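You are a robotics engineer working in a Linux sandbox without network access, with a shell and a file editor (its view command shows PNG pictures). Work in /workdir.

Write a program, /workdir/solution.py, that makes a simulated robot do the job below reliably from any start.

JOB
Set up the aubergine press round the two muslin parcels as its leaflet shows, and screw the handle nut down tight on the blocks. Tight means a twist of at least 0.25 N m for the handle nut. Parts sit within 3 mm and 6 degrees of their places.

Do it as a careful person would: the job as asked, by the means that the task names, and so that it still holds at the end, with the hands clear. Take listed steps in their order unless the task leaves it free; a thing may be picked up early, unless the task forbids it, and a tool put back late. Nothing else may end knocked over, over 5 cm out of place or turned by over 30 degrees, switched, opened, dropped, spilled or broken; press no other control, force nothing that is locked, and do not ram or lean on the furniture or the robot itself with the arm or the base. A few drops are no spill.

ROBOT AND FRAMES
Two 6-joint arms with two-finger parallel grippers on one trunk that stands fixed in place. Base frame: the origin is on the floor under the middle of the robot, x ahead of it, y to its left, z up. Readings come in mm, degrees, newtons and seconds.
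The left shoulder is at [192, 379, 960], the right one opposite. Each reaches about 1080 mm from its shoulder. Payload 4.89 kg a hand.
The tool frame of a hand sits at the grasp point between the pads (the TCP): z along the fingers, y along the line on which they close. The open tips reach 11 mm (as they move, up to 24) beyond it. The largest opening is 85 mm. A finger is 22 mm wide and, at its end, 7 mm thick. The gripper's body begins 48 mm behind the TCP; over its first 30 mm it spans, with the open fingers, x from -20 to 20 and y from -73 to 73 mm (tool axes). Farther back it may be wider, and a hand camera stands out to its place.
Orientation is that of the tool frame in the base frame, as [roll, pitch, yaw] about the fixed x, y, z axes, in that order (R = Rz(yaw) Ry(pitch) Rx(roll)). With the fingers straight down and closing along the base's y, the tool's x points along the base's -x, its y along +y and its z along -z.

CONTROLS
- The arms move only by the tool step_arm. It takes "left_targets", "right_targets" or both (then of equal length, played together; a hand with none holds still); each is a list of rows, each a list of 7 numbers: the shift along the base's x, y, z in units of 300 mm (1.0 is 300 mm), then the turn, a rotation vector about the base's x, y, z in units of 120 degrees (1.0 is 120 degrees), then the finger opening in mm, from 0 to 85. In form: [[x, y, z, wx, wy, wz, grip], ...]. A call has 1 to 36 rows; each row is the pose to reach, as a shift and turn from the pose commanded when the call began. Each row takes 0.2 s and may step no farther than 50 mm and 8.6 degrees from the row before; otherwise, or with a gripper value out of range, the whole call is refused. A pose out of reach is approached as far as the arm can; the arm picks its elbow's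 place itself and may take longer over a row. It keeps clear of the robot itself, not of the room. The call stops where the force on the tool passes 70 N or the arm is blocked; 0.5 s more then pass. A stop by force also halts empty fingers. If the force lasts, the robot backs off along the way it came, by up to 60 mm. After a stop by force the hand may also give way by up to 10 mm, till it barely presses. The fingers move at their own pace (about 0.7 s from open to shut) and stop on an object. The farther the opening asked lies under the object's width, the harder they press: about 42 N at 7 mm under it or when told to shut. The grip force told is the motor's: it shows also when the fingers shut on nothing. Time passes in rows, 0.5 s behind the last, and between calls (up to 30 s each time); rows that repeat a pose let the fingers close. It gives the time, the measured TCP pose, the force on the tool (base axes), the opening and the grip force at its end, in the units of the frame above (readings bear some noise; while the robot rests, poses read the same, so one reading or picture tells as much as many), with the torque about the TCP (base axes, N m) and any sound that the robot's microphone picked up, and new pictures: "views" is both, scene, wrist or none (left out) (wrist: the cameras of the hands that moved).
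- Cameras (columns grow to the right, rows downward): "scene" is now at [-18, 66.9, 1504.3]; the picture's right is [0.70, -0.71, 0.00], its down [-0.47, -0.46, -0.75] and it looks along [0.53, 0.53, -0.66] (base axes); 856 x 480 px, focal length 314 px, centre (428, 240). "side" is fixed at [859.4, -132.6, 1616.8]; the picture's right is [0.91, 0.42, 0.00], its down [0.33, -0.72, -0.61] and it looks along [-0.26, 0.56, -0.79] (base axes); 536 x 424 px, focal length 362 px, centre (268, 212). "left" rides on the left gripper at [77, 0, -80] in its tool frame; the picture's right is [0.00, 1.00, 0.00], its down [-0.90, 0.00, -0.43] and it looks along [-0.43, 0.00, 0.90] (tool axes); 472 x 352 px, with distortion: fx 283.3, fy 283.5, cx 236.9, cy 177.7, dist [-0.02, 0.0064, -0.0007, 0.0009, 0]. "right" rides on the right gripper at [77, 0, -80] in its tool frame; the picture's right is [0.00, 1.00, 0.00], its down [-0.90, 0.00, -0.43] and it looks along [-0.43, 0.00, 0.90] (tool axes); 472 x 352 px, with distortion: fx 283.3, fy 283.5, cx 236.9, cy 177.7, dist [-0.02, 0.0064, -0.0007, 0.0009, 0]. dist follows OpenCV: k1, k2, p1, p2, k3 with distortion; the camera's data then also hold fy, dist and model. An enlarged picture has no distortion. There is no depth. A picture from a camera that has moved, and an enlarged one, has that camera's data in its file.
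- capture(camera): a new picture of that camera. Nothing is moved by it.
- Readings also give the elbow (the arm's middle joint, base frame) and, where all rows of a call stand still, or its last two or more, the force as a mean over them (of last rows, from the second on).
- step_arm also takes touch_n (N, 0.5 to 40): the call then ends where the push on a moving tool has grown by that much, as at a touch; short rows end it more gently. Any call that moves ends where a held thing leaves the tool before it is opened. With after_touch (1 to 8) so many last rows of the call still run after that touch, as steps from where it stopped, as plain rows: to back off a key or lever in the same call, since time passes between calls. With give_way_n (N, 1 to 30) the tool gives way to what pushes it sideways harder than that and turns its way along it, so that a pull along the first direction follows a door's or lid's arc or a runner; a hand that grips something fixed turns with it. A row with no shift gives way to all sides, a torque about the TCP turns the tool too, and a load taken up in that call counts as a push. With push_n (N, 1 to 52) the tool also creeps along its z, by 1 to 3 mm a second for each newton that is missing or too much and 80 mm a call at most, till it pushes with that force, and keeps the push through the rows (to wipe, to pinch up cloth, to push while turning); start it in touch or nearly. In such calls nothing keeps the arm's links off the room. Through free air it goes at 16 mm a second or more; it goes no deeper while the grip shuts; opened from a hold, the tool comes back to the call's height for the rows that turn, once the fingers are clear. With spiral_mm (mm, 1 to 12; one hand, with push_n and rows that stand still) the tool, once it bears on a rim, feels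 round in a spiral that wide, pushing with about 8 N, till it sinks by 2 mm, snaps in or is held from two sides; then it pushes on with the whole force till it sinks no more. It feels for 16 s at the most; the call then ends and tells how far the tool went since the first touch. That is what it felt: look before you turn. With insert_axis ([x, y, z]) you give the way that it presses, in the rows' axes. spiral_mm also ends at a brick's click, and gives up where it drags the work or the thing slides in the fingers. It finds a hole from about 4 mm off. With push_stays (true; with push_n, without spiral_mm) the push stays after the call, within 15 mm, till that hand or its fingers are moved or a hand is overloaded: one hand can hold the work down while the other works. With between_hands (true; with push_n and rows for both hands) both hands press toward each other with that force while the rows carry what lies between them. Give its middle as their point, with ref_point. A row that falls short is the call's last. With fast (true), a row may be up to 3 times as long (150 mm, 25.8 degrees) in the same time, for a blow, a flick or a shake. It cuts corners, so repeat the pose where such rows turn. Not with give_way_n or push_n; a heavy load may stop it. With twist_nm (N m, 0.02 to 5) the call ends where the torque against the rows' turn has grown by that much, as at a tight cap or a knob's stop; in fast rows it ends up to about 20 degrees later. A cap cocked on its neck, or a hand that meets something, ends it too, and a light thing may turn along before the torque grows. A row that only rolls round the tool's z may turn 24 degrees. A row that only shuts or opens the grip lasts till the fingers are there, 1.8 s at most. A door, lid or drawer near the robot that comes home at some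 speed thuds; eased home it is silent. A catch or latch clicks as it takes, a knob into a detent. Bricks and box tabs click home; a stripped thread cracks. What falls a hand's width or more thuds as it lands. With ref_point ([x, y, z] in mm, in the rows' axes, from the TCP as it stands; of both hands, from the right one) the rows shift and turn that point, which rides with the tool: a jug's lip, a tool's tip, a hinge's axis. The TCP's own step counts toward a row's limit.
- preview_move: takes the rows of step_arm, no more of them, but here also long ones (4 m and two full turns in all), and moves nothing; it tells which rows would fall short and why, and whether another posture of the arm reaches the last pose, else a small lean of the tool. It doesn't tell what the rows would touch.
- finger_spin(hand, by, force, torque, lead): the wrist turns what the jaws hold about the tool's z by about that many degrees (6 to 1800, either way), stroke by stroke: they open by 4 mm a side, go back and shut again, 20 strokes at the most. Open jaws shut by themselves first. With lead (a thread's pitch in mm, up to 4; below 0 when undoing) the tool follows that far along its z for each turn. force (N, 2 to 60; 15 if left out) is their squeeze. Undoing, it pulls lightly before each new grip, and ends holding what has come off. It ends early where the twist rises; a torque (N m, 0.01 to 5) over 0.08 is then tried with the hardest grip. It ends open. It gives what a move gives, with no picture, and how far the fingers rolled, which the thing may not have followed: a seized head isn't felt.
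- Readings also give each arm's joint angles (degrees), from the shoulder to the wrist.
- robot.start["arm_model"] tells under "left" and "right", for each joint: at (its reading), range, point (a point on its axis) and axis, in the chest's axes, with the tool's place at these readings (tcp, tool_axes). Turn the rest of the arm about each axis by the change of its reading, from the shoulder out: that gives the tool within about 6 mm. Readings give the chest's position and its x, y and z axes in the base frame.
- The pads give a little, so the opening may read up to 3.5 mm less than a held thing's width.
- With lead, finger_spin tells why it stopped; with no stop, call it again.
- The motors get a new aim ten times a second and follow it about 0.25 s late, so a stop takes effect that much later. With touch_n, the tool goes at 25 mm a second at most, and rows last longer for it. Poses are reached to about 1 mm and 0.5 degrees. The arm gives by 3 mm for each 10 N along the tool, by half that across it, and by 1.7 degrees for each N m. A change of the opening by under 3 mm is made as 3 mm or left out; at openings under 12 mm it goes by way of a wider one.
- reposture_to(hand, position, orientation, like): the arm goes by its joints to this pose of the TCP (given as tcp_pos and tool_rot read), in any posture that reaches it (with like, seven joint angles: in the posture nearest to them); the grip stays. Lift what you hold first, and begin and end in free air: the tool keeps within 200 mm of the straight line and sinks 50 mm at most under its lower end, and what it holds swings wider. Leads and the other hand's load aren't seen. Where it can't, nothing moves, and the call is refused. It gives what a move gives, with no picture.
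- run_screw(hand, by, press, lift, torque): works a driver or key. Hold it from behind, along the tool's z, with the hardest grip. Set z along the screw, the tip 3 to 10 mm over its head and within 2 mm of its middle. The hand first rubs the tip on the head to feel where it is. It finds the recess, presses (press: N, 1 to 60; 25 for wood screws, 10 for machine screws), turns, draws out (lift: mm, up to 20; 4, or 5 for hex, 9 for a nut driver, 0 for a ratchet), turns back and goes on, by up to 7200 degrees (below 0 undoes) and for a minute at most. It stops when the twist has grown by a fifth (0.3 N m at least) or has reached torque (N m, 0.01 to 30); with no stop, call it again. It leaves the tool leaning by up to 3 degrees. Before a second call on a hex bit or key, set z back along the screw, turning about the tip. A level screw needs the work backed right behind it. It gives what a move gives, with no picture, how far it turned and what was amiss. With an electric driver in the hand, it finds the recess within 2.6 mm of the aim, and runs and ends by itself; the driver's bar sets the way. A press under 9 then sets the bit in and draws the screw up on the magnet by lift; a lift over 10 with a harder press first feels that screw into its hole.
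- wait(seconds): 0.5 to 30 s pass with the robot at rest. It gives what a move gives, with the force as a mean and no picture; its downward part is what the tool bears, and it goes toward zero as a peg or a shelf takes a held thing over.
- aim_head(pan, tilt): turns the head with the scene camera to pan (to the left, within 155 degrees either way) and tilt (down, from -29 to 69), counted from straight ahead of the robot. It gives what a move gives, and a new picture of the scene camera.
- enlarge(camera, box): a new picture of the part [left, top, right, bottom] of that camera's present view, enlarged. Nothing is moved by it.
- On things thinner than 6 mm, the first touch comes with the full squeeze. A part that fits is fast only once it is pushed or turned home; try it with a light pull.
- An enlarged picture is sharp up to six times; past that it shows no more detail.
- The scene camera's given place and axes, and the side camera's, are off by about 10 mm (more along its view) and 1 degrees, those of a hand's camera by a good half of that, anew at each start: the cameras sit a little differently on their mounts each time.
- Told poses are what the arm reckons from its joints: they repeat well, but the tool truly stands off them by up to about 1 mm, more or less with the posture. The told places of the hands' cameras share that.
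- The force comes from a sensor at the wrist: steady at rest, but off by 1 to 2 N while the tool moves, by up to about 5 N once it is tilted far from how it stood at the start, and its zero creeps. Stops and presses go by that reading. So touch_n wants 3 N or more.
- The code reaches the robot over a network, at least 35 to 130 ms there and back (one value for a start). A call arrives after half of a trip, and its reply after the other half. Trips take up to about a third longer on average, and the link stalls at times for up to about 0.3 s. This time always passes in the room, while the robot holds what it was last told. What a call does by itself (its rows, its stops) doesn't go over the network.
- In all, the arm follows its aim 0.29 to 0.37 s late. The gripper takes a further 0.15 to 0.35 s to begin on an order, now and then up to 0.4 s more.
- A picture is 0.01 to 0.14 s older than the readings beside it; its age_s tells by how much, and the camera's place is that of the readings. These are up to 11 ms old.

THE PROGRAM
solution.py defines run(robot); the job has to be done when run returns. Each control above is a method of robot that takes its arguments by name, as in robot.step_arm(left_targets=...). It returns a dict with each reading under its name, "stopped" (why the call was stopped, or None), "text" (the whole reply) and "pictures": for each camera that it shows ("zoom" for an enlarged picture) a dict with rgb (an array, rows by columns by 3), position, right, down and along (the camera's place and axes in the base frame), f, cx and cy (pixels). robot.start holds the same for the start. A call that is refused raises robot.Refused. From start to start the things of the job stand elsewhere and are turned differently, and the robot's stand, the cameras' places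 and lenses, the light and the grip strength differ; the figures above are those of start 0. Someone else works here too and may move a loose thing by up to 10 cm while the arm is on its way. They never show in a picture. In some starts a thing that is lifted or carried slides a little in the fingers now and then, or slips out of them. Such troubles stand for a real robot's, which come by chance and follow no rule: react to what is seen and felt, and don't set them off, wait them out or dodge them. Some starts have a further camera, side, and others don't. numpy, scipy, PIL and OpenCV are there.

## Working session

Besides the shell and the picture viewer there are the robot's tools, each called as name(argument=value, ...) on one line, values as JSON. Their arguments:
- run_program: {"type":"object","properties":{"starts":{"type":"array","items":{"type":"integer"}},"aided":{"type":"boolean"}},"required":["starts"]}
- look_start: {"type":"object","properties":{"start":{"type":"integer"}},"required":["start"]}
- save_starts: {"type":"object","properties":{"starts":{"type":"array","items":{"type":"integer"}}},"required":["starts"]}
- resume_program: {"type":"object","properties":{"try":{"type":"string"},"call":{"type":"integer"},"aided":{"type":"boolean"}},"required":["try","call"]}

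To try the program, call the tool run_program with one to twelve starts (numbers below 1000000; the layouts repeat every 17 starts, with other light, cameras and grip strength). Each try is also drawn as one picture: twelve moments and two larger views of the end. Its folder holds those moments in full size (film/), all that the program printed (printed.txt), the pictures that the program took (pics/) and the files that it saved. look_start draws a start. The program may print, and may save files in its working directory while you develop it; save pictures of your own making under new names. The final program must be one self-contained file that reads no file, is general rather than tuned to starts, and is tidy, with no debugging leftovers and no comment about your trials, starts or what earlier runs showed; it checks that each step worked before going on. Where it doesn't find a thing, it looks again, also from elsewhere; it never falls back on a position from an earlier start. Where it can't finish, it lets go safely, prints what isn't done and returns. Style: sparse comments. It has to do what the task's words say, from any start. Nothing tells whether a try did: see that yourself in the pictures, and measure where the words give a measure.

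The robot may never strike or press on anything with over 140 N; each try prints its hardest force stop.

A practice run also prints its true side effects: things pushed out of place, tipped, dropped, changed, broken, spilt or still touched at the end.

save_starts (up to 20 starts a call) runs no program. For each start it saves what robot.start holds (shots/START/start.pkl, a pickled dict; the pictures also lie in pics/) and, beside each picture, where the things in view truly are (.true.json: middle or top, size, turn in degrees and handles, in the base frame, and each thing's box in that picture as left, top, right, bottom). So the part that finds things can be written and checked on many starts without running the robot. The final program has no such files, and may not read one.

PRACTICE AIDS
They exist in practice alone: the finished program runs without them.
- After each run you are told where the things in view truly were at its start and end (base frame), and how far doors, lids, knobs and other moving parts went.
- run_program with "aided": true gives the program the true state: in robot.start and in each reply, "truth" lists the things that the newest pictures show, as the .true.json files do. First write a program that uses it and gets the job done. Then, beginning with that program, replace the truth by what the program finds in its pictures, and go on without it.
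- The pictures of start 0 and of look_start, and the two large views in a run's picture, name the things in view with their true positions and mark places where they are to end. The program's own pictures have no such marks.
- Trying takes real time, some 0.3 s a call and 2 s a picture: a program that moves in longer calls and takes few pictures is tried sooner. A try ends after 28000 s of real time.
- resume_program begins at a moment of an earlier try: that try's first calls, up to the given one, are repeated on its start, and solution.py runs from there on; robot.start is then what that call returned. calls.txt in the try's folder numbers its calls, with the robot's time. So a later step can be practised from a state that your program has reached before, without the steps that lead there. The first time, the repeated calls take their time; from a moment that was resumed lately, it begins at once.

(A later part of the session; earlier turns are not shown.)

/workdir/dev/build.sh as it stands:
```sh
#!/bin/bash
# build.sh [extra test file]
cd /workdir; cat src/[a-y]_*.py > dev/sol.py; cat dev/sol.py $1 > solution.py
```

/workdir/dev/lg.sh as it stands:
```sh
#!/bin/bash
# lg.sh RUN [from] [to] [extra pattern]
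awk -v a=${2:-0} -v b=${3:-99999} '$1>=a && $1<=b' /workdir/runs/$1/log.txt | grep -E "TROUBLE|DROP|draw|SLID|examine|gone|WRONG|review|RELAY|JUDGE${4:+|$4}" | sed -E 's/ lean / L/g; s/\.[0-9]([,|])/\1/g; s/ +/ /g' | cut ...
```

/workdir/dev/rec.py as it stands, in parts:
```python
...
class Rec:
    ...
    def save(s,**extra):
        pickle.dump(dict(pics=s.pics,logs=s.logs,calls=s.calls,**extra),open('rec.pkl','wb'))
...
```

run_program(starts=[70,71,72,73,74,75,76,77,78,79,80,81])

```text
start 70: the program ran to its end; ended at 857 s after 408 calls; force stops 0; side effects: none; picture: runs/045_start70/film.png
truly, at the start (base frame, mm): red press pan middle [774.0, -49.0, 813.0], turned -96.0 degrees; basket stave middle [815.0, 297.0, 795.0], turned -175.0 degrees; basket stave middle [693.0, 297.0, 795.0], turned 165.0 degrees; basket stave middle [850.0, 170.0, 795.0], turned -90.0 degrees; basket stave middle [755.0, 298.0, 795.0], turned -71.0 degrees; basket stave middle [889.0, 117.0, 795.0], turned -37.0 degrees; basket stave middle [893.0, 211.0, 795.0], turned -59.0 degrees; basket stave middle [954.0, 230.0, 795.0], turned -88.0 degrees; basket stave middle [763.0, 95.0, 795.0], turned 48.0 degrees; steel hoop middle [737.0, 200.0, 754.0], turned -90.0 degrees; muslin parcel middle [906.0, -265.0, 771.0], turned -95.0 degrees; half board middle [700.0, -329.0, 758.0], turned -18.0 degrees; pressing block middle [673.0, -229.0, 757.0], turned 3.0 degrees; muslin parcel middle [895.0, -380.0, 771.0], turned -95.0 degrees; half board middle [798.0, -372.0, 758.0], turned -73.0 degrees; pressing block middle [740.0, -254.0, 757.0], turned 95.0 degrees
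truly, at the end (base frame, mm): red press pan middle [774.0, -49.0, 813.0], turned -96.0 degrees; basket stave middle [741.0, -84.0, 802.0], turned 129.0 degrees; basket stave middle [788.0, 3.0, 802.0], turned 174.0 degrees; basket stave middle [748.0, -9.0, 802.0], turned 39.0 degrees; basket stave middle [729.0, -45.0, 802.0], turned 84.0 degrees; basket stave middle [777.0, -104.0, 802.0], turned -6.0 degrees; basket stave middle [824.0, -15.0, 802.0], turned -51.0 degrees; basket stave middle [836.0, -55.0, 802.0], turned -96.0 degrees; basket stave middle [816.0, -92.0, 802.0], turned 39.0 degrees; steel hoop middle [783.0, -50.0, 845.0], turned 10.0 degrees; muslin parcel middle [757.0, -48.0, 792.0], turned 85.0 degrees; half board middle [757.0, -48.0, 831.0], turned 84.0 degrees; pressing block middle [786.0, -34.0, 852.0], turned 84.0 degrees; muslin parcel middle [808.0, -52.0, 792.0], turned -95.0 degrees; half board middle [810.0, -53.0, 831.0], turned -96.0 degrees; pressing block middle [781.0, -67.0, 852.0], turned -96.0 degrees
The press is set up and its nut is tight.

start 71: the program ran to its end; ended at 842 s after 388 calls; force stops 0; side effects: none; picture: runs/045_start71/film.png
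truly, at the start (base frame, mm): red press pan middle [798.0, -112.0, 813.0], turned -91.0 degrees; basket stave middle [850.0, 240.0, 795.0], turned -90.0 degrees; basket stave middle [885.0, 60.0, 795.0], turned 114.0 degrees; basket stave middle [792.0, 38.0, 795.0], turned 34.0 degrees; basket stave middle [850.0, 60.0, 795.0], turned -90.0 degrees; basket stave middle [880.0, 126.0, 795.0], turned 107.0 degrees; basket stave middle [983.0, 217.0, 790.0], turned -104.0 degrees; basket stave middle [920.0, 120.0, 795.0], turned -90.0 degrees; basket stave middle [893.0, 193.0, 795.0], turned -114.0 degrees; steel hoop middle [737.0, 150.0, 754.0], turned -90.0 degrees; muslin parcel middle [881.0, -313.0, 771.0], turned -93.0 degrees; half board middle [789.0, -346.0, 758.0], turned -7.0 degrees; pressing block middle [778.0, -256.0, 757.0], turned -101.0 degrees; muslin parcel middle [875.0, -429.0, 771.0], turned -93.0 degrees; half board middle [817.0, -429.0, 758.0], turned 82.0 degrees; pressing block middle [677.0, -328.0, 757.0], turned 131.0 degrees
truly, at the end (base frame, mm): red press pan middle [798.0, -112.0, 813.0], turned -91.0 degrees; basket stave middle [808.0, -58.0, 802.0], turned -1.0 degrees; basket stave middle [753.0, -111.0, 802.0], turned 89.0 degrees; basket stave middle [845.0, -150.0, 802.0], turned 44.0 degrees; basket stave middle [768.0, -149.0, 802.0], turned -45.0 degrees; basket stave middle [846.0, -74.0, 802.0], turned 134.0 degrees; basket stave middle [770.0, -72.0, 802.0], turned -136.0 degrees; basket stave middle [806.0, -166.0, 802.0], turned -1.0 degrees; basket stave middle [861.0, -112.0, 802.0], turned 88.0 degrees; steel hoop middle [807.0, -112.0, 845.0], turned -91.0 degrees; muslin parcel middle [832.0, -112.0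, 792.0], turned -90.0 degrees; half board middle [834.0, -112.0, 831.0], turned -91.0 degrees; pressing block middle [807.0, -128.0, 852.0], turned 90.0 degrees; muslin parcel middle [782.0, -112.0, 792.0], turned 90.0 degrees; half board middle [780.0, -112.0, 831.0], turned 89.0 degrees; pressing block middle [808.0, -95.0, 852.0], turned -90.0 degrees
The press is set up and its nut is tight.

start 72: the program ran to its end; ended at 911 s after 449 calls; force stops 0; side effects: none; picture: runs/045_start72/film.png
truly, at the start (base frame, mm): red press pan middle [828.0, 48.0, 813.0], turned -83.0 degrees; basket stave middle [890.0, 306.0, 795.0], turned 104.0 degrees; basket stave middle [890.0, 348.0, 795.0], turned -165.0 degrees; basket stave middle [850.0, 270.0, 795.0], turned -90.0 degrees; basket stave middle [799.0, 200.0, 795.0], turned -4.0 degrees; basket stave middle [901.0, 403.0, 795.0], turned 92.0 degrees; basket stave middle [948.0, 393.0, 795.0], turned 101.0 degrees; basket stave middle [682.0, 188.0, 795.0], turned 7.0 degrees; basket stave middle [890.0, 232.0, 795.0], turned 163.0 degrees; steel hoop middle [737.0, 300.0, 754.0], turned -90.0 degrees; muslin parcel middle [912.0, -168.0, 771.0], turned 83.0 degrees; half board middle [842.0, -191.0, 758.0], turned -91.0 degrees; pressing block middle [742.0, -155.0, 757.0], turned -91.0 degrees; muslin parcel middle [930.0, -305.0, 771.0], turned -79.0 degrees; half board middle [839.0, -307.0, 758.0], turned -91.0 degrees; pressing block middle [750.0, -198.0, 757.0], turned 104.0 degrees
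truly, at the end (base frame, mm): red press pan middle [828.0, 48.0, 813.0], turned -83.0 degrees; basket stave middle [869.0, 92.0, 802.0], turned 142.0 degrees; basket stave middle [830.0, 102.0, 802.0], turned -173.0 degrees; basket stave middle [803.0, 6.0, 802.0], turned 142.0 degrees; basket stave middle [783.0, 42.0, 802.0], turned -83.0 degrees; basket stave middle [844.0, -5.0, 802.0], turned 7.0 degrees; basket stave middle [890.0, 55.0, 802.0], turned 98.0 degrees; basket stave middle [879.0, 15.0, 802.0], turned 53.0 degrees; basket stave middle [794.0, 82.0, 802.0], turned -128.0 degrees; steel hoop middle [836.0, 48.0, 845.0], turned -173.0 degrees; muslin parcel middle [812.0, 45.0, 792.0], turned 97.0 degrees; half board middle [862.0, 52.0, 831.0], turned -83.0 degrees; pressing block middle [834.0, 66.0, 852.0], turned -83.0 degrees; muslin parcel middle [862.0, 51.0, 792.0], turned -85.0 degrees; half board middle [811.0, 45.0, 831.0], turned 97.0 degrees; pressing block middle [839.0, 32.0, 852.0], turned 97.0 degrees
The press is set up and its nut is tight.

start 73: the program ran to its end; ended at 811 s after 385 calls; force stops 0; side effects: none; picture: runs/045_start73/film.png
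truly, at the start (base frame, mm): red press pan middle [818.0, 27.0, 813.0], turned -82.0 degrees; basket stave middle [876.0, 322.0, 795.0], turned -41.0 degrees; basket stave middle [883.0, 204.0, 795.0], turned 75.0 degrees; basket stave middle [846.0, 261.0, 795.0], turned -91.0 degrees; basket stave middle [845.0, 201.0, 795.0], turned -91.0 degrees; basket stave middle [789.0, 364.0, 795.0], turned 7.0 degrees; basket stave middle [808.0, 403.0, 795.0], turned -12.0 degrees; basket stave middle [875.0, 268.0, 795.0], turned 77.0 degrees; basket stave middle [915.0, 200.0, 795.0], turned -91.0 degrees; steel hoop middle [727.0, 249.0, 754.0], turned -63.0 degrees; muslin parcel middle [894.0, -186.0, 771.0], turned -92.0 degrees; half board middle [811.0, -177.0, 758.0], turned 91.0 degrees; pressing block middle [725.0, -146.0, 757.0], turned -92.0 degrees; muslin parcel middle [890.0, -302.0, 771.0], turned -92.0 degrees; half board middle [821.0, -299.0, 758.0], turned -92.0 degrees; pressing block middle [723.0, -198.0, 757.0], turned -92.0 degrees
truly, at the end (base frame, mm): red press pan middle [818.0, 27.0, 813.0], turned -82.0 degrees; basket stave middle [870.0, -5.0, 802.0], turned 53.0 degrees; basket stave middle [820.0, 82.0, 802.0], turned 8.0 degrees; basket stave middle [794.0, -14.0, 802.0], turned 143.0 degrees; basket stave middle [860.0, 71.0, 802.0], turned 143.0 degrees; basket stave middle [834.0, -25.0, 802.0], turned 7.0 degrees; basket stave middle [880.0, 36.0, 802.0], turned -82.0 degrees; basket stave middle [774.0, 22.0, 802.0], turned -82.0 degrees; basket stave middle [784.0, 61.0, 802.0], turned -128.0 degrees; steel hoop middle [827.0, 28.0, 845.0], turned -146.0 degrees; muslin parcel middle [853.0, 31.0, 792.0], turned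 -82.0 degrees; half board middle [801.0, 25.0, 831.0], turned 97.0 degrees; pressing block middle [825.0, 46.0, 852.0], turned -83.0 degrees; muslin parcel middle [802.0, 25.0, 792.0], turned 97.0 degrees; half board middle [853.0, 32.0, 831.0], turned -83.0 degrees; pressing block middle [830.0, 12.0, 852.0], turned -82.0 degrees
The press is set up and its nut is tight.

start 74: the program ran to its end; ended at 899 s after 431 calls; force stops 0; side effects: none; picture: runs/045_start74/film.png
truly, at the start (base frame, mm): red press pan middle [820.0, -15.0, 813.0], turned -90.0 degrees; basket stave middle [987.0, 253.0, 790.0], turned 150.0 degrees; basket stave middle [880.0, 184.0, 795.0], turned -134.0 degrees; basket stave middle [808.0, 146.0, 795.0], turned 161.0 degrees; basket stave middle [890.0, 271.0, 795.0], turned -67.0 degrees; basket stave middle [915.0, 342.0, 795.0], turned -90.0 degrees; basket stave middle [989.0, 357.0, 790.0], turned 111.0 degrees; basket stave middle [823.0, 239.0, 795.0], turned -89.0 degrees; basket stave middle [733.0, 142.0, 795.0], turned -51.0 degrees; steel hoop middle [732.0, 251.0, 754.0], turned -90.0 degrees; muslin parcel middle [888.0, -221.0, 771.0], turned -94.0 degrees; half board middle [819.0, -216.0, 758.0], turned -94.0 degrees; pressing block middle [720.0, -175.0, 757.0], turned -94.0 degrees; muslin parcel middle [894.0, -345.0, 771.0], turned -122.0 degrees; half board middle [812.0, -320.0, 758.0], turned 82.0 degrees; pressing block middle [716.0, -226.0, 757.0], turned -94.0 degrees
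truly, at the end (base frame, mm): red press pan middle [820.0, -15.0, 813.0], turned -90.0 degrees; basket stave middle [828.0, -69.0, 802.0], turned 180.0 degrees; basket stave middle [828.0, 39.0, 802.0], turned 180.0 degrees; basket stave middle [791.0, 23.0, 802.0], turned -135.0 degrees; basket stave middle [775.0, -15.0, 802.0], turned -90.0 degrees; basket stave middle [867.0, 23.0, 802.0], turned -45.0 degrees; basket stave middle [883.0, -15.0, 802.0], turned 90.0 degrees; basket stave middle [790.0, -53.0, 802.0], turned -45.0 degrees; basket stave middle [866.0, -54.0, 802.0], turned 45.0 degrees; steel hoop middle [828.0, -15.0, 845.0], turned 180.0 degrees; muslin parcel middle [802.0, -14.0, 792.0], turned 89.0 degrees; half board middle [856.0, -15.0, 831.0], turned -90.0 degrees; pressing block middle [829.0, -32.0, 852.0], turned -90.0 degrees; muslin parcel middle [855.0, -16.0, 792.0], turned -90.0 degrees; half board middle [802.0, -16.0, 831.0], turned 89.0 degrees; pressing block middle [829.0, 1.0, 852.0], turned 92.0 degrees
The press is set up and its nut is tight.

start 75: the program ran to its end; ended at 987 s after 464 calls; force stops 0; side effects: none; picture: runs/045_start75/film.png
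truly, at the start (base frame, mm): red press pan middle [829.0, -71.0, 813.0], turned -102.0 degrees; basket stave middle [885.0, 270.0, 795.0], turned 174.0 degrees; basket stave middle [883.0, 239.0, 795.0], turned -176.0 degrees; basket stave middle [887.0, 122.0, 795.0], turned 116.0 degrees; basket stave middle [724.0, 81.0, 795.0], turned -172.0 degrees; basket stave middle [951.0, 102.0, 795.0], turned -93.0 degrees; basket stave middle [1029.0, 231.0, 746.0], turned 58.0 degrees; basket stave middle [848.0, 76.0, 795.0], turned 176.0 degrees; basket stave middle [880.0, 177.0, 795.0], turned -113.0 degrees; steel hoop middle [762.0, 229.0, 754.0], turned -111.0 degrees; muslin parcel middle [885.0, -273.0, 771.0], turned -82.0 degrees; half board middle [826.0, -284.0, 758.0], turned -92.0 degrees; pressing block middle [733.0, -224.0, 757.0], turned -91.0 degrees; muslin parcel middle [892.0, -402.0, 771.0], turned -92.0 degrees; half board middle [823.0, -400.0, 758.0], turned -92.0 degrees; pressing block middle [744.0, -337.0, 757.0], turned 58.0 degrees
truly, at the end (base frame, mm): red press pan middle [829.0, -71.0, 813.0], turned -102.0 degrees; basket stave middle [792.0, -102.0, 802.0], turned 123.0 degrees; basket stave middle [785.0, -62.0, 802.0], turned 78.0 degrees; basket stave middle [883.0, -43.0, 802.0], turned 123.0 degrees; basket stave middle [867.0, -119.0, 802.0], turned -148.0 degrees; basket stave middle [809.0, -28.0, 802.0], turned -148.0 degrees; basket stave middle [826.0, -125.0, 802.0], turned -12.0 degrees; basket stave middle [891.0, -85.0, 802.0], turned -102.0 degrees; basket stave middle [849.0, -20.0, 802.0], turned 168.0 degrees; steel hoop middle [838.0, -73.0, 845.0], turned -33.0 degrees; muslin parcel middle [813.0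, -67.0, 792.0], turned 78.0 degrees; half board middle [864.0, -79.0, 831.0], turned -103.0 degrees; pressing block middle [843.0, -55.0, 852.0], turned 76.0 degrees; muslin parcel middle [863.0, -78.0, 792.0], turned -102.0 degrees; half board middle [813.0, -66.0, 831.0], turned 77.0 degrees; pressing block middle [834.0, -90.0, 852.0], turned 76.0 degrees
The press is set up and its nut is tight.

start 76: the program ran to its end; ended at 922 s after 411 calls; force stops 0; side effects: none; picture: runs/045_start76/film.png
truly, at the start (base frame, mm): red press pan middle [779.0, -114.0, 813.0], turned 92.0 degrees; basket stave middle [988.0, 227.0, 790.0], turned 74.0 degrees; basket stave middle [850.0, 180.0, 795.0], turned -90.0 degrees; basket stave middle [882.0, 240.0, 795.0], turned -54.0 degrees; basket stave middle [762.0, 245.0, 795.0], turned -131.0 degrees; basket stave middle [717.0, 243.0, 795.0], turned 180.0 degrees; basket stave middle [942.0, 247.0, 795.0], turned -97.0 degrees; basket stave middle [881.0, 137.0, 795.0], turned -153.0 degrees; basket stave middle [920.0, 60.0, 795.0], turned -90.0 degrees; steel hoop middle [720.0, 110.0, 754.0], turned -16.0 degrees; muslin parcel middle [890.0, -331.0, 771.0], turned -87.0 degrees; half board middle [826.0, -307.0, 758.0], turned -69.0 degrees; pressing block middle [718.0, -305.0, 757.0], turned -87.0 degrees; muslin parcel middle [895.0, -447.0, 771.0], turned -87.0 degrees; half board middle [826.0, -450.0, 758.0], turned -87.0 degrees; pressing block middle [703.0, -390.0, 757.0], turned -86.0 degrees
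truly, at the end (base frame, mm): red press pan middle [779.0, -114.0, 813.0], turned 92.0 degrees; basket stave middle [824.0, -112.0, 802.0], turned -88.0 degrees; basket stave middle [731.0, -77.0, 802.0], turned 47.0 degrees; basket stave middle [768.0, -60.0, 802.0], turned 2.0 degrees; basket stave middle [809.0, -151.0, 802.0], turned -133.0 degrees; basket stave middle [716.0, -115.0, 802.0], turned 92.0 degrees; basket stave middle [807.0, -75.0, 802.0], turned 137.0 degrees; basket stave middle [733.0, -153.0, 802.0], turned 137.0 degrees; basket stave middle [772.0, -168.0, 802.0], turned 2.0 degrees; steel hoop middle [771.0, -113.0, 845.0], turned -14.0 degrees; muslin parcel middle [795.0, -113.0, 792.0], turned -88.0 degrees; half board middle [744.0, -113.0, 831.0], turned 91.0 degrees; pressing block middle [771.0, -130.0, 852.0], turned 91.0 degrees; muslin parcel middle [744.0, -115.0, 792.0], turned 92.0 degrees; half board middle [796.0, -113.0, 831.0], turned -89.0 degrees; pressing block middle [770.0, -95.0, 852.0], turned -89.0 degrees
The press is set up and its nut is tight.

start 77: the program ran to its end; ended at 868 s after 433 calls; force stops 0; side effects: none; picture: runs/045_start77/film.png
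truly, at the start (base frame, mm): red press pan middle [760.0, -67.0, 813.0], turned 101.0 degrees; basket stave middle [892.0, 215.0, 795.0], turned 135.0 degrees; basket stave middle [850.0, 230.0, 795.0], turned -90.0 degrees; basket stave middle [850.0, 170.0, 795.0], turned -90.0 degrees; basket stave middle [947.0, 157.0, 795.0], turned -123.0 degrees; basket stave middle [938.0, 281.0, 795.0], turned 90.0 degrees; basket stave middle [751.0, 103.0, 795.0], turned 42.0 degrees; basket stave middle [798.0, 87.0, 795.0], turned 37.0 degrees; basket stave middle [891.0, 165.0, 795.0], turned 118.0 degrees; steel hoop middle [721.0, 218.0, 754.0], turned -102.0 degrees; muslin parcel middle [883.0, -293.0, 771.0], turned -91.0 degrees; half board middle [813.0, -292.0, 758.0], turned -91.0 degrees; pressing block middle [713.0, -256.0, 757.0], turned -91.0 degrees; muslin parcel middle [881.0, -409.0, 771.0], turned -91.0 degrees; half board middle [811.0, -408.0, 758.0], turned -91.0 degrees; pressing block middle [712.0, -308.0, 757.0], turned -91.0 degrees
truly, at the end (base frame, mm): red press pan middle [760.0, -67.0, 813.0], turned 101.0 degrees; basket stave middle [706.0, -39.0, 802.0], turned 56.0 degrees; basket stave middle [698.0, -79.0, 802.0], turned 101.0 degrees; basket stave middle [781.0, -24.0, 802.0], turned -34.0 degrees; basket stave middle [762.0, -122.0, 802.0], turned -169.0 degrees; basket stave middle [721.0, -114.0, 802.0], turned -34.0 degrees; basket stave middle [796.0, -99.0, 802.0], turned 56.0 degrees; basket stave middle [741.0, -17.0, 802.0], turned 11.0 degrees; basket stave middle [804.0, -58.0, 802.0], turned 101.0 degrees; steel hoop middle [750.0, -70.0, 845.0], turned -61.0 degrees; muslin parcel middle [725.0, -75.0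, 792.0], turned 102.0 degrees; half board middle [724.0, -74.0, 831.0], turned 101.0 degrees; pressing block middle [755.0, -85.0, 852.0], turned -79.0 degrees; muslin parcel middle [776.0, -64.0, 792.0], turned -78.0 degrees; half board middle [778.0, -63.0, 831.0], turned -80.0 degrees; pressing block middle [749.0, -52.0, 852.0], turned 101.0 degrees
The press is set up and its nut is tight.

start 78: the program ran to its end; ended at 2487 s after 872 calls; force stops 0; side effects: none; picture: runs/045_start78/film.png
truly, at the start (base frame, mm): red press pan middle [832.0, -106.0, 813.0], turned 88.0 degrees; basket stave middle [734.0, 49.0, 795.0], turned 156.0 degrees; basket stave middle [813.0, 250.0, 795.0], turned -21.0 degrees; basket stave middle [789.0, 49.0, 795.0], turned 106.0 degrees; basket stave middle [841.0, 56.0, 795.0], turned -92.0 degrees; basket stave middle [918.0, 234.0, 795.0], turned -92.0 degrees; basket stave middle [766.0, 257.0, 795.0], turned 14.0 degrees; basket stave middle [866.0, 106.0, 795.0], turned 74.0 degrees; basket stave middle [911.0, 54.0, 795.0], turned -92.0 degrees; steel hoop middle [732.0, 151.0, 754.0], turned -92.0 degrees; muslin parcel middle [919.0, -305.0, 771.0], turned -111.0 degrees; half board middle [839.0, -320.0, 758.0], turned -94.0 degrees; pressing block middle [748.0, -298.0, 757.0], turned -35.0 degrees; muslin parcel middle [901.0, -440.0, 771.0], turned -94.0 degrees; half board middle [832.0, -436.0, 758.0], turned -94.0 degrees; pressing block middle [725.0, -364.0, 757.0], turned 85.0 degrees
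truly, at the end (base frame, mm): red press pan middle [832.0, -106.0, 813.0], turned 88.0 degrees; basket stave middle [859.0, -146.0, 802.0], turned -138.0 degrees; basket stave middle [825.0, -52.0, 802.0], turned -2.0 degrees; basket stave middle [877.0, -108.0, 802.0], turned 88.0 degrees; basket stave middle [786.0, -67.0, 802.0], turned 42.0 degrees; basket stave middle [862.0, -69.0, 802.0], turned -48.0 degrees; basket stave middle [769.0, -103.0, 802.0], turned -93.0 degrees; basket stave middle [783.0, -142.0, 802.0], turned 133.0 degrees; basket stave middle [820.0, -160.0, 802.0], turned -3.0 degrees; steel hoop middle [823.0, -106.0, 846.0], turned -31.0 degrees; muslin parcel middle [797.0, -105.0, 792.0], turned 88.0 degrees; half board middle [799.0, -110.0, 857.0], turned 104.0 degrees; pressing block middle [748.0, -298.0, 757.0], turned -35.0 degrees; muslin parcel middle [848.0, -107.0, 792.0], turned -92.0 degrees; half board middle [833.0, -318.0, 758.0], turned 0.0 degrees; pressing block middle [725.0, -364.0, 757.0], turned 85.0 degrees
Not done: 2 x half board not set; 2 x block not set; 1 x handle nut not set; the nut isn't tight.

start 79: the program ran to its end; ended at 817 s after 389 calls; force stops 0; side effects: none; picture: runs/045_start79/film.png
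truly, at the start (base frame, mm): red press pan middle [764.0, -6.0, 813.0], turned 91.0 degrees; basket stave middle [799.0, 355.0, 795.0], turned 18.0 degrees; basket stave middle [883.0, 205.0, 795.0], turned -26.0 degrees; basket stave middle [946.0, 174.0, 795.0], turned -123.0 degrees; basket stave middle [850.0, 160.0, 795.0], turned -90.0 degrees; basket stave middle [990.0, 262.0, 790.0], turned 128.0 degrees; basket stave middle [895.0, 303.0, 795.0], turned 112.0 degrees; basket stave middle [889.0, 243.0, 795.0], turned -4.0 degrees; basket stave middle [896.0, 136.0, 795.0], turned -67.0 degrees; steel hoop middle [738.0, 229.0, 754.0], turned -148.0 degrees; muslin parcel middle [888.0, -238.0, 771.0], turned -94.0 degrees; half board middle [831.0, -219.0, 758.0], turned -85.0 degrees; pressing block middle [720.0, -193.0, 757.0], turned -94.0 degrees; muslin parcel middle [880.0, -354.0, 771.0], turned -94.0 degrees; half board middle [810.0, -349.0, 758.0], turned -94.0 degrees; pressing block middle [716.0, -245.0, 757.0], turned -94.0 degrees
truly, at the end (base frame, mm): red press pan middle [764.0, -6.0, 813.0], turned 91.0 degrees; basket stave middle [718.0, -46.0, 802.0], turned -44.0 degrees; basket stave middle [808.0, -5.0, 802.0], turned -88.0 degrees; basket stave middle [753.0, 47.0, 802.0], turned -179.0 degrees; basket stave middle [716.0, 30.0, 802.0], turned -134.0 degrees; basket stave middle [794.0, -44.0, 802.0], turned -134.0 degrees; basket stave middle [701.0, -8.0, 802.0], turned 91.0 degrees; basket stave middle [792.0, 32.0, 802.0], turned -44.0 degrees; basket stave middle [756.0, -61.0, 802.0], turned 1.0 degrees; steel hoop middle [754.0, -6.0, 845.0], turned 78.0 degrees; muslin parcel middle [730.0, -8.0, 792.0],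 turned 92.0 degrees; half board middle [729.0, -7.0, 831.0], turned 91.0 degrees; pressing block middle [756.0, -24.0, 852.0], turned -89.0 degrees; muslin parcel middle [780.0, -6.0, 792.0], turned -88.0 degrees; half board middle [781.0, -6.0, 831.0], turned -89.0 degrees; pressing block middle [755.0, 11.0, 852.0], turned -90.0 degrees
The press is set up and its nut is tight.

start 80: the program ran to its end; ended at 797 s after 399 calls; force stops 0; side effects: none; picture: runs/045_start80/film.png
truly, at the start (base frame, mm): red press pan middle [750.0, -60.0, 813.0], turned -81.0 degrees; basket stave middle [827.0, 175.0, 795.0], turned -79.0 degrees; basket stave middle [888.0, 261.0, 795.0], turned 80.0 degrees; basket stave middle [987.0, 265.0, 790.0], turned -44.0 degrees; basket stave middle [769.0, 303.0, 795.0], turned -124.0 degrees; basket stave middle [920.0, 290.0, 795.0], turned -90.0 degrees; basket stave middle [952.0, 194.0, 795.0], turned 98.0 degrees; basket stave middle [689.0, 85.0, 795.0], turned -141.0 degrees; basket stave middle [886.0, 83.0, 795.0], turned 20.0 degrees; steel hoop middle [737.0, 200.0, 754.0], turned -90.0 degrees; muslin parcel middle [889.0, -272.0, 771.0], turned 99.0 degrees; half board middle [809.0, -268.0, 758.0], turned -88.0 degrees; pressing block middle [678.0, -235.0, 757.0], turned 75.0 degrees; muslin parcel middle [882.0, -382.0, 771.0], turned -88.0 degrees; half board middle [813.0, -384.0, 758.0], turned -88.0 degrees; pressing block middle [683.0, -286.0, 757.0], turned 100.0 degrees
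truly, at the end (base frame, mm): red press pan middle [750.0, -60.0, 813.0], turned -81.0 degrees; basket stave middle [751.0, -6.0, 802.0], turned -171.0 degrees; basket stave middle [706.0, -67.0, 802.0], turned 99.0 degrees; basket stave middle [812.0, -51.0, 802.0], turned -81.0 degrees; basket stave middle [716.0, -27.0, 802.0], turned 53.0 degrees; basket stave middle [727.0, -103.0, 802.0], turned 144.0 degrees; basket stave middle [767.0, -112.0, 802.0], turned -172.0 degrees; basket stave middle [802.0, -91.0, 802.0], turned -126.0 degrees; basket stave middle [791.0, -15.0, 802.0], turned -36.0 degrees; steel hoop middle [759.0, -60.0, 845.0], turned -85.0 degrees; muslin parcel middle [733.0, -63.0, 792.0], turned 97.0 degrees; half board middle [732.0, -63.0, 831.0], turned 99.0 degrees; pressing block middle [761.0, -76.0, 852.0], turned -83.0 degrees; muslin parcel middle [784.0, -55.0, 792.0], turned -80.0 degrees; half board middle [785.0, -56.0, 831.0], turned -82.0 degrees; pressing block middle [757.0, -42.0, 852.0], turned 98.0 degrees
The press is set up and its nut is tight.

start 81: the program ran to its end; ended at 1155 s after 505 calls; force stops 0; side effects: none; picture: runs/045_start81/film.png
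truly, at the start (base frame, mm): red press pan middle [830.0, -110.0, 813.0], turned 82.0 degrees; basket stave middle [896.0, 183.0, 795.0], turned -112.0 degrees; basket stave middle [884.0, 109.0, 795.0], turned -132.0 degrees; basket stave middle [737.0, 246.0, 795.0], turned -102.0 degrees; basket stave middle [710.0, 43.0, 795.0], turned -152.0 degrees; basket stave middle [920.0, 240.0, 795.0], turned -90.0 degrees; basket stave middle [824.0, 211.0, 795.0], turned -84.0 degrees; basket stave middle [988.0, 224.0, 790.0], turned -135.0 degrees; basket stave middle [949.0, 47.0, 795.0], turned 96.0 degrees; steel hoop middle [737.0, 150.0, 754.0], turned -90.0 degrees; muslin parcel middle [876.0, -306.0, 771.0], turned -89.0 degrees; half board middle [807.0, -307.0, 758.0], turned -89.0 degrees; pressing block middle [705.0, -275.0, 757.0], turned -89.0 degrees; muslin parcel middle [878.0, -422.0, 771.0], turned -89.0 degrees; half board middle [809.0, -423.0, 758.0], turned -89.0 degrees; pressing block middle [706.0, -327.0, 757.0], turned -89.0 degrees
truly, at the end (base frame, mm): red press pan middle [830.0, -110.0, 813.0], turned 82.0 degrees; basket stave middle [768.0, -102.0, 802.0], turned 82.0 degrees; basket stave middle [875.0, -117.0, 802.0], turned -98.0 degrees; basket stave middle [828.0, -55.0, 802.0], turned 172.0 degrees; basket stave middle [854.0, -152.0, 802.0], turned -143.0 degrees; basket stave middle [779.0, -142.0, 802.0], turned -53.0 degrees; basket stave middle [788.0, -67.0, 802.0], turned 37.0 degrees; basket stave middle [814.0, -162.0, 802.0], turned 172.0 degrees; basket stave middle [864.0, -77.0, 802.0], turned 127.0 degrees; steel hoop middle [821.0, -109.0, 845.0], turned -158.0 degrees; muslin parcel middle [847.0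, -112.0, 792.0], turned -97.0 degrees; half board middle [796.0, -106.0, 831.0], turned 83.0 degrees; pressing block middle [824.0, -92.0, 852.0], turned -98.0 degrees; muslin parcel middle [796.0, -106.0, 792.0], turned 81.0 degrees; half board middle [847.0, -112.0, 831.0], turned -98.0 degrees; pressing block middle [820.0, -126.0, 852.0], turned 83.0 degrees
The press is set up and its nut is tight.
```

View /workdir/runs/045_start78/film.png

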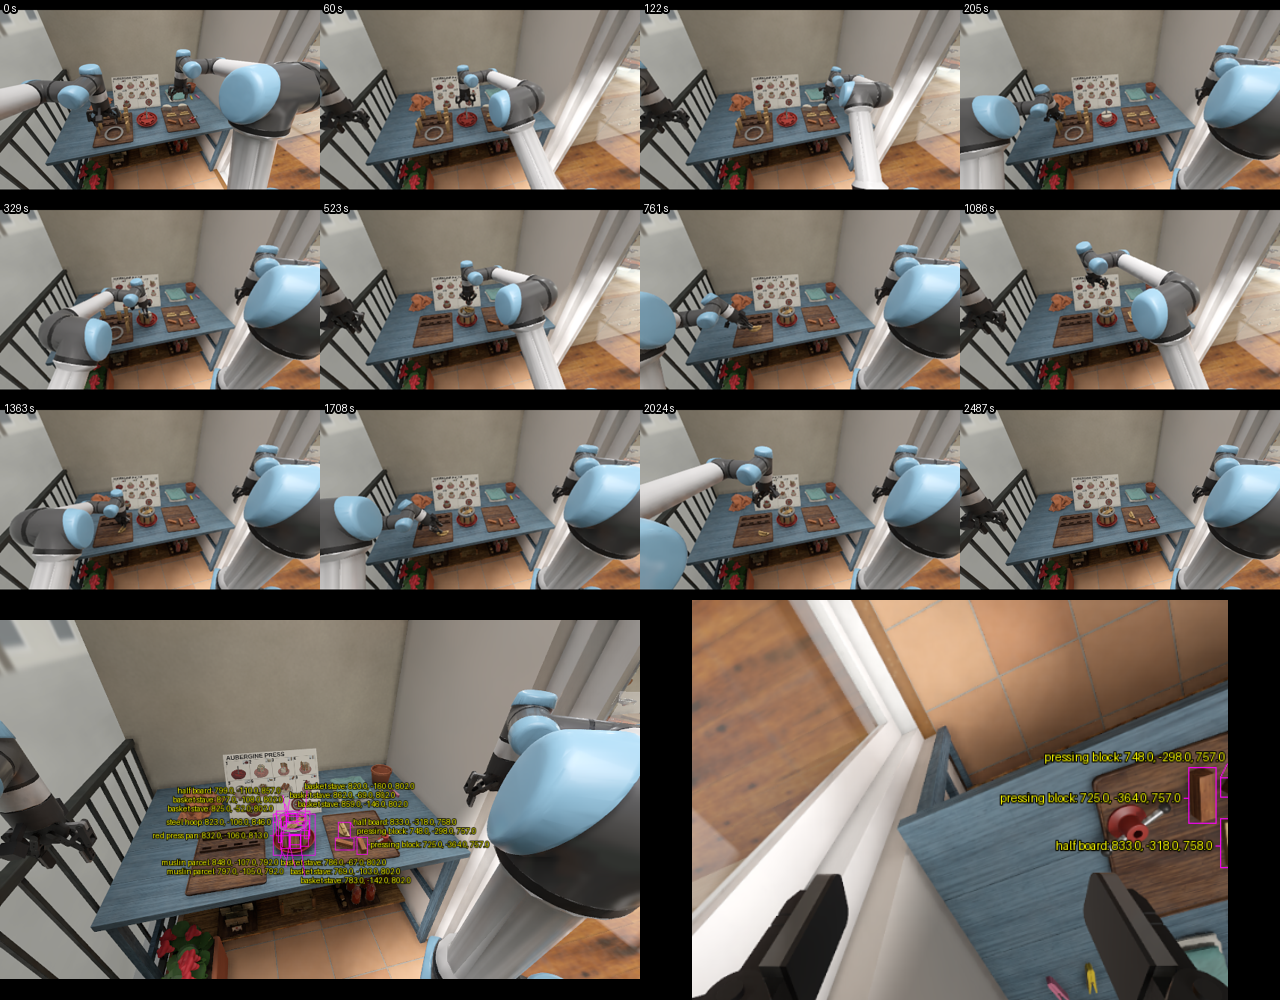

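```bash
cd /workdir/runs/045_start78; ls; ls pics | wc -l; ls pics | sed -n '200,212p'; sed -n '1,5p' calls.txt | cut -c1-200; grep -n -i "left the tool\|stopped" calls.txt | cut -c1-160 | head -40
```

```text
calls.txt
film
film.png
pics
printed.txt
solution.py
674
271_zoom.png
273_zoom.json
273_zoom.png
276_zoom.json
276_zoom.png
285_right.json
285_right.png
287_right.json
287_right.png
289_right.json
289_right.png
291_zoom.json
291_zoom.png
1 4.5 s step_arm
2 9.6 s step_arm
3 9.7 s enlarge
4 13.6 s step_arm
5 13.6 s enlarge
```

```bash
cd /workdir/dev; cat > mp.py <<'E'
import sys,glob,os
from PIL import Image,ImageDraw
r,a,b=sys.argv[1],int(sys.argv[2]),int(sys.argv[3]); st=int(sys.argv[4]) if len(sys.argv)>4 else 1
F=sorted((int(os.path.basename(f).split('_')[0]),f) for f in glob.glob(f'/workdir/runs/{r}/pics/*.png'))
F=[x for x in F if a<=x[0]<=b][::st][:30]
W,H,n=260,194,6
im=Image.new('RGB',(W*n,H*((len(F)+n-1)//n)))
for i,(k,f) in enumerate(F):
    t=Image.open(f).convert('RGB').resize((W,H)); ImageDraw.Draw(t).text((3,3),os.path.basename(f)[:-4],fill=(255,255,0)); im.paste(t,(i%n*W,i//n*H))
im.save('/workdir/m0.png')
E
python3 mp.py 045_start78 225 300
```

```text
(no output)
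```

View /workdir/m0.png

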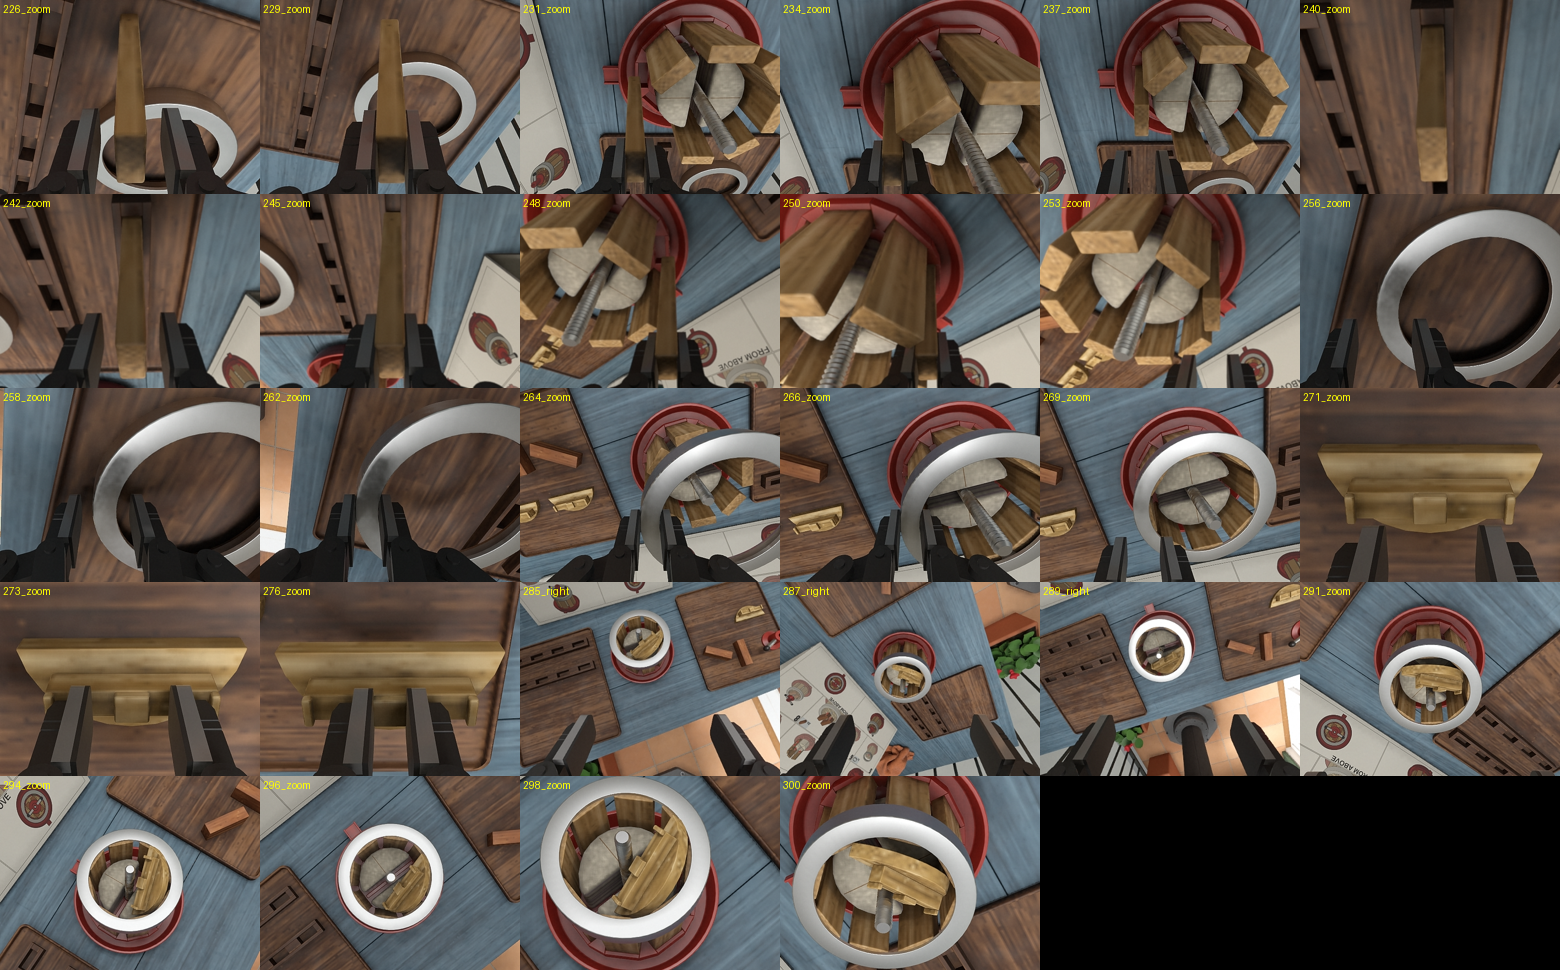

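```bash
cd /workdir/dev; ./build.sh dev/rec.py; python3 mp.py 045_start78 300 420 2
```

```text
(no output)
```

View /workdir/m0.png

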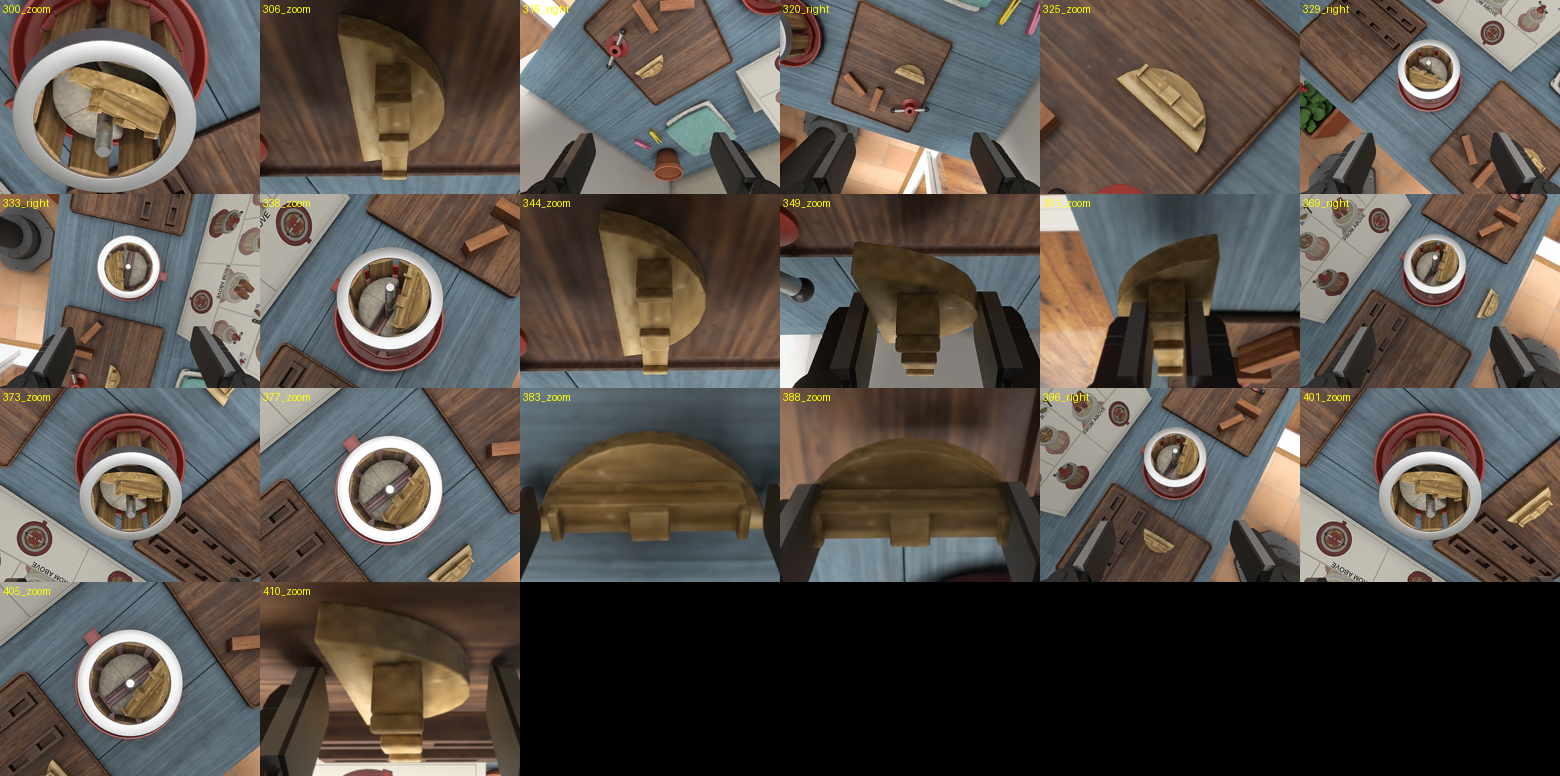

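run_program(starts=[78])

```text
start 78: the program ran to its end; ended at 2644 s after 822 calls; force stops 0; side effects: press stave1 on the floor; picture: runs/046_start78/film.png
truly, at the start (base frame, mm): red press pan middle [832.0, -106.0, 813.0], turned 88.0 degrees; basket stave middle [734.0, 49.0, 795.0], turned 156.0 degrees; basket stave middle [813.0, 250.0, 795.0], turned -21.0 degrees; basket stave middle [789.0, 49.0, 795.0], turned 106.0 degrees; basket stave middle [841.0, 56.0, 795.0], turned -92.0 degrees; basket stave middle [918.0, 234.0, 795.0], turned -92.0 degrees; basket stave middle [766.0, 257.0, 795.0], turned 14.0 degrees; basket stave middle [866.0, 106.0, 795.0], turned 74.0 degrees; basket stave middle [911.0, 54.0, 795.0], turned -92.0 degrees; steel hoop middle [732.0, 151.0, 754.0], turned -92.0 degrees; muslin parcel middle [919.0, -305.0, 771.0], turned -111.0 degrees; half board middle [839.0, -320.0, 758.0], turned -94.0 degrees; pressing block middle [748.0, -298.0, 757.0], turned -35.0 degrees; muslin parcel middle [901.0, -440.0, 771.0], turned -94.0 degrees; half board middle [832.0, -436.0, 758.0], turned -94.0 degrees; pressing block middle [725.0, -364.0, 757.0], turned 85.0 degrees
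truly, at the end (base frame, mm): red press pan middle [832.0, -106.0, 813.0], turned 88.0 degrees; basket stave middle [643.0, -28.0, 8.0], turned 40.0 degrees; basket stave middle [787.0, -66.0, 802.0], turned 42.0 degrees; basket stave middle [859.0, -146.0, 802.0], turned 43.0 degrees; basket stave middle [769.0, -103.0, 802.0], turned -92.0 degrees; basket stave middle [783.0, -142.0, 802.0], turned -48.0 degrees; basket stave middle [826.0, -52.0, 802.0], turned -3.0 degrees; basket stave middle [877.0, -109.0, 802.0], turned 88.0 degrees; basket stave middle [821.0, -160.0, 802.0], turned -2.0 degrees; steel hoop middle [732.0, 151.0, 754.0], turned -92.0 degrees; muslin parcel middle [797.0, -105.0, 792.0], turned 89.0 degrees; half board middle [839.0, -320.0, 758.0], turned -94.0 degrees; pressing block middle [748.0, -298.0, 757.0], turned -35.0 degrees; muslin parcel middle [848.0, -107.0, 792.0], turned -92.0 degrees; half board middle [832.0, -436.0, 758.0], turned -94.0 degrees; pressing block middle [725.0, -364.0, 757.0], turned 85.0 degrees
    arm.travel(options.pop(np.argmin(costs)), self.obstacles(), opening=85)
    ~~~~~~~~~~^^^^^^^^^^^^^^^^^^^^^^^^^^^^^^^^^^^^^^^^^^^^^^^^^^^^^^^^^^^^^
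  File "solution.py", line 1027, in travel
    self.move(*self.route(target, obstacles), opening=opening, rest=2)
    ~~~~~~~~~^^^^^^^^^^^^^^^^^^^^^^^^^^^^^^^^^^^^^^^^^^^^^^^^^^^^^^^^^
  File "solution.py", line 905, in move
    return self.play(poses[1:] + poses[-1:] * rest, opening, **options)
           ~~~~~~~~~^^^^^^^^^^^^^^^^^^^^^^^^^^^^^^^^^^^^^^^^^^^^^^^^^^^
  File "solution.py", line 895, in play
    self.read(self.robot.step_arm(**{self.name + "_targets": rows}, **options))
              ~~~~~~~~~~~~~~~~~~~^^^^^^^^^^^^^^^^^^^^^^^^^^^^^^^^^^^^^^^^^^^^^
  File "solution.py", line 2333, in g
    if _time.time()-s.t0>CAP: raise TimeoutError('dev cap')
                              ^^^^^^^^^^^^^^^^^^^^^^^^^^^^^
TimeoutError: dev cap
```

```bash
cd /workdir/dev; ./lg.sh 046_start78 0 420 "rescue|pass|plan |STOP|SOUND|set_down|found" | grep -v "SLID" | tail -n +18 | head -70
```

```text
 56 147s plan 0 parcel(918,-305,771|-111.2 L0.0) right 12.00 34.50 50.50 2.07 direct
 81 204s plan 2 stave(765,258,795|14.1 L0.0) left 10.00 12 28 1.86 direct
 95 231s plan 3 stave(813,250,795|159.5 L0.0) left 0.00 12 28 1.96 direct
 109 258s plan 4 stave(840,56,795|88.2 L0.0) left 10.00 12 28 1.75 direct
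 123 285s plan 5 stave(917,234,795|87.1 L0.0) left 20.00 12 28 3.15 direct
 137 312s plan 6 stave(911,54,795|88.1 L0.0) left 30.00 12 28 5.08 direct
 151 341s plan 7 stave(733,49,795|157.4 L0.0) right 0.00 12 28 0.83 direct
 160 362s STOP stopped in row 12 (right hand): the held thing left the tool; the commanded pose is now the measured one
 160 362s SOUND heard: thud
 160 362s TROUBLE the right arm didn't arrive (stopped in row 12 (right hand): the held thing left the tool; the commanded pose is now the measured on
 161 364s SOUND heard: thud, thud, thud
 175 389s review 7 8
 187 436s review 7 8
 193 459s examine stave(814,-313,761|160.1 L90.0) 0.22 stave(822,-313,774|28.8 L81.9) 0.58 0.27
 199 473s examine stave(813,-343,761|177.4 L90.0) 0.36 stave(816,-373,780|-53.4 L75.2) 0.57 0.29
 219 561s examine stave(829,-311,772|-0.3 L89.2) 0.42 stave(829,-311,770|-4.8 L89.7) 0.43 0.28
 251 672s examine stave(805,-483,795|84.9 L0.0) 0.29 stave(814,-449,773|112.9 L74.2) 0.49 0.27
 257 690s examine stave(805,-359,795|86.4 L0.0) 0.23 stave(818,-382,775|-50.3 L80.8) 0.47 0.22
 257 690s plan 7 stave(788,49,795|106.1 L0.0) right 0.00 12 28 1.46 direct
 272 738s plan 8 stave(865,106,795|74.0 L0.0) right 30.00 12 28 3.95 direct
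 298 788s review 9 6
 346 982s examine stave(805,-450,751|176.2 L90.0) 0.49 stave(822,-425,769|-2.0 L89.7) 0.57 0.38
 346 982s TROUBLE no stave can be brought to its place
 362 1025s review 9 6
 368 1047s examine stave(813,-338,761|170.3 L90.0) 0.37 stave(817,-372,779|-50.2 L76.6) 0.57 0.28
 380 1087s review 9 6
 386 1110s examine stave(815,-296,761|1.5 L90.0) 0.40 stave(824,-298,774|-30.8 L85.8) 0.54 0.25
```

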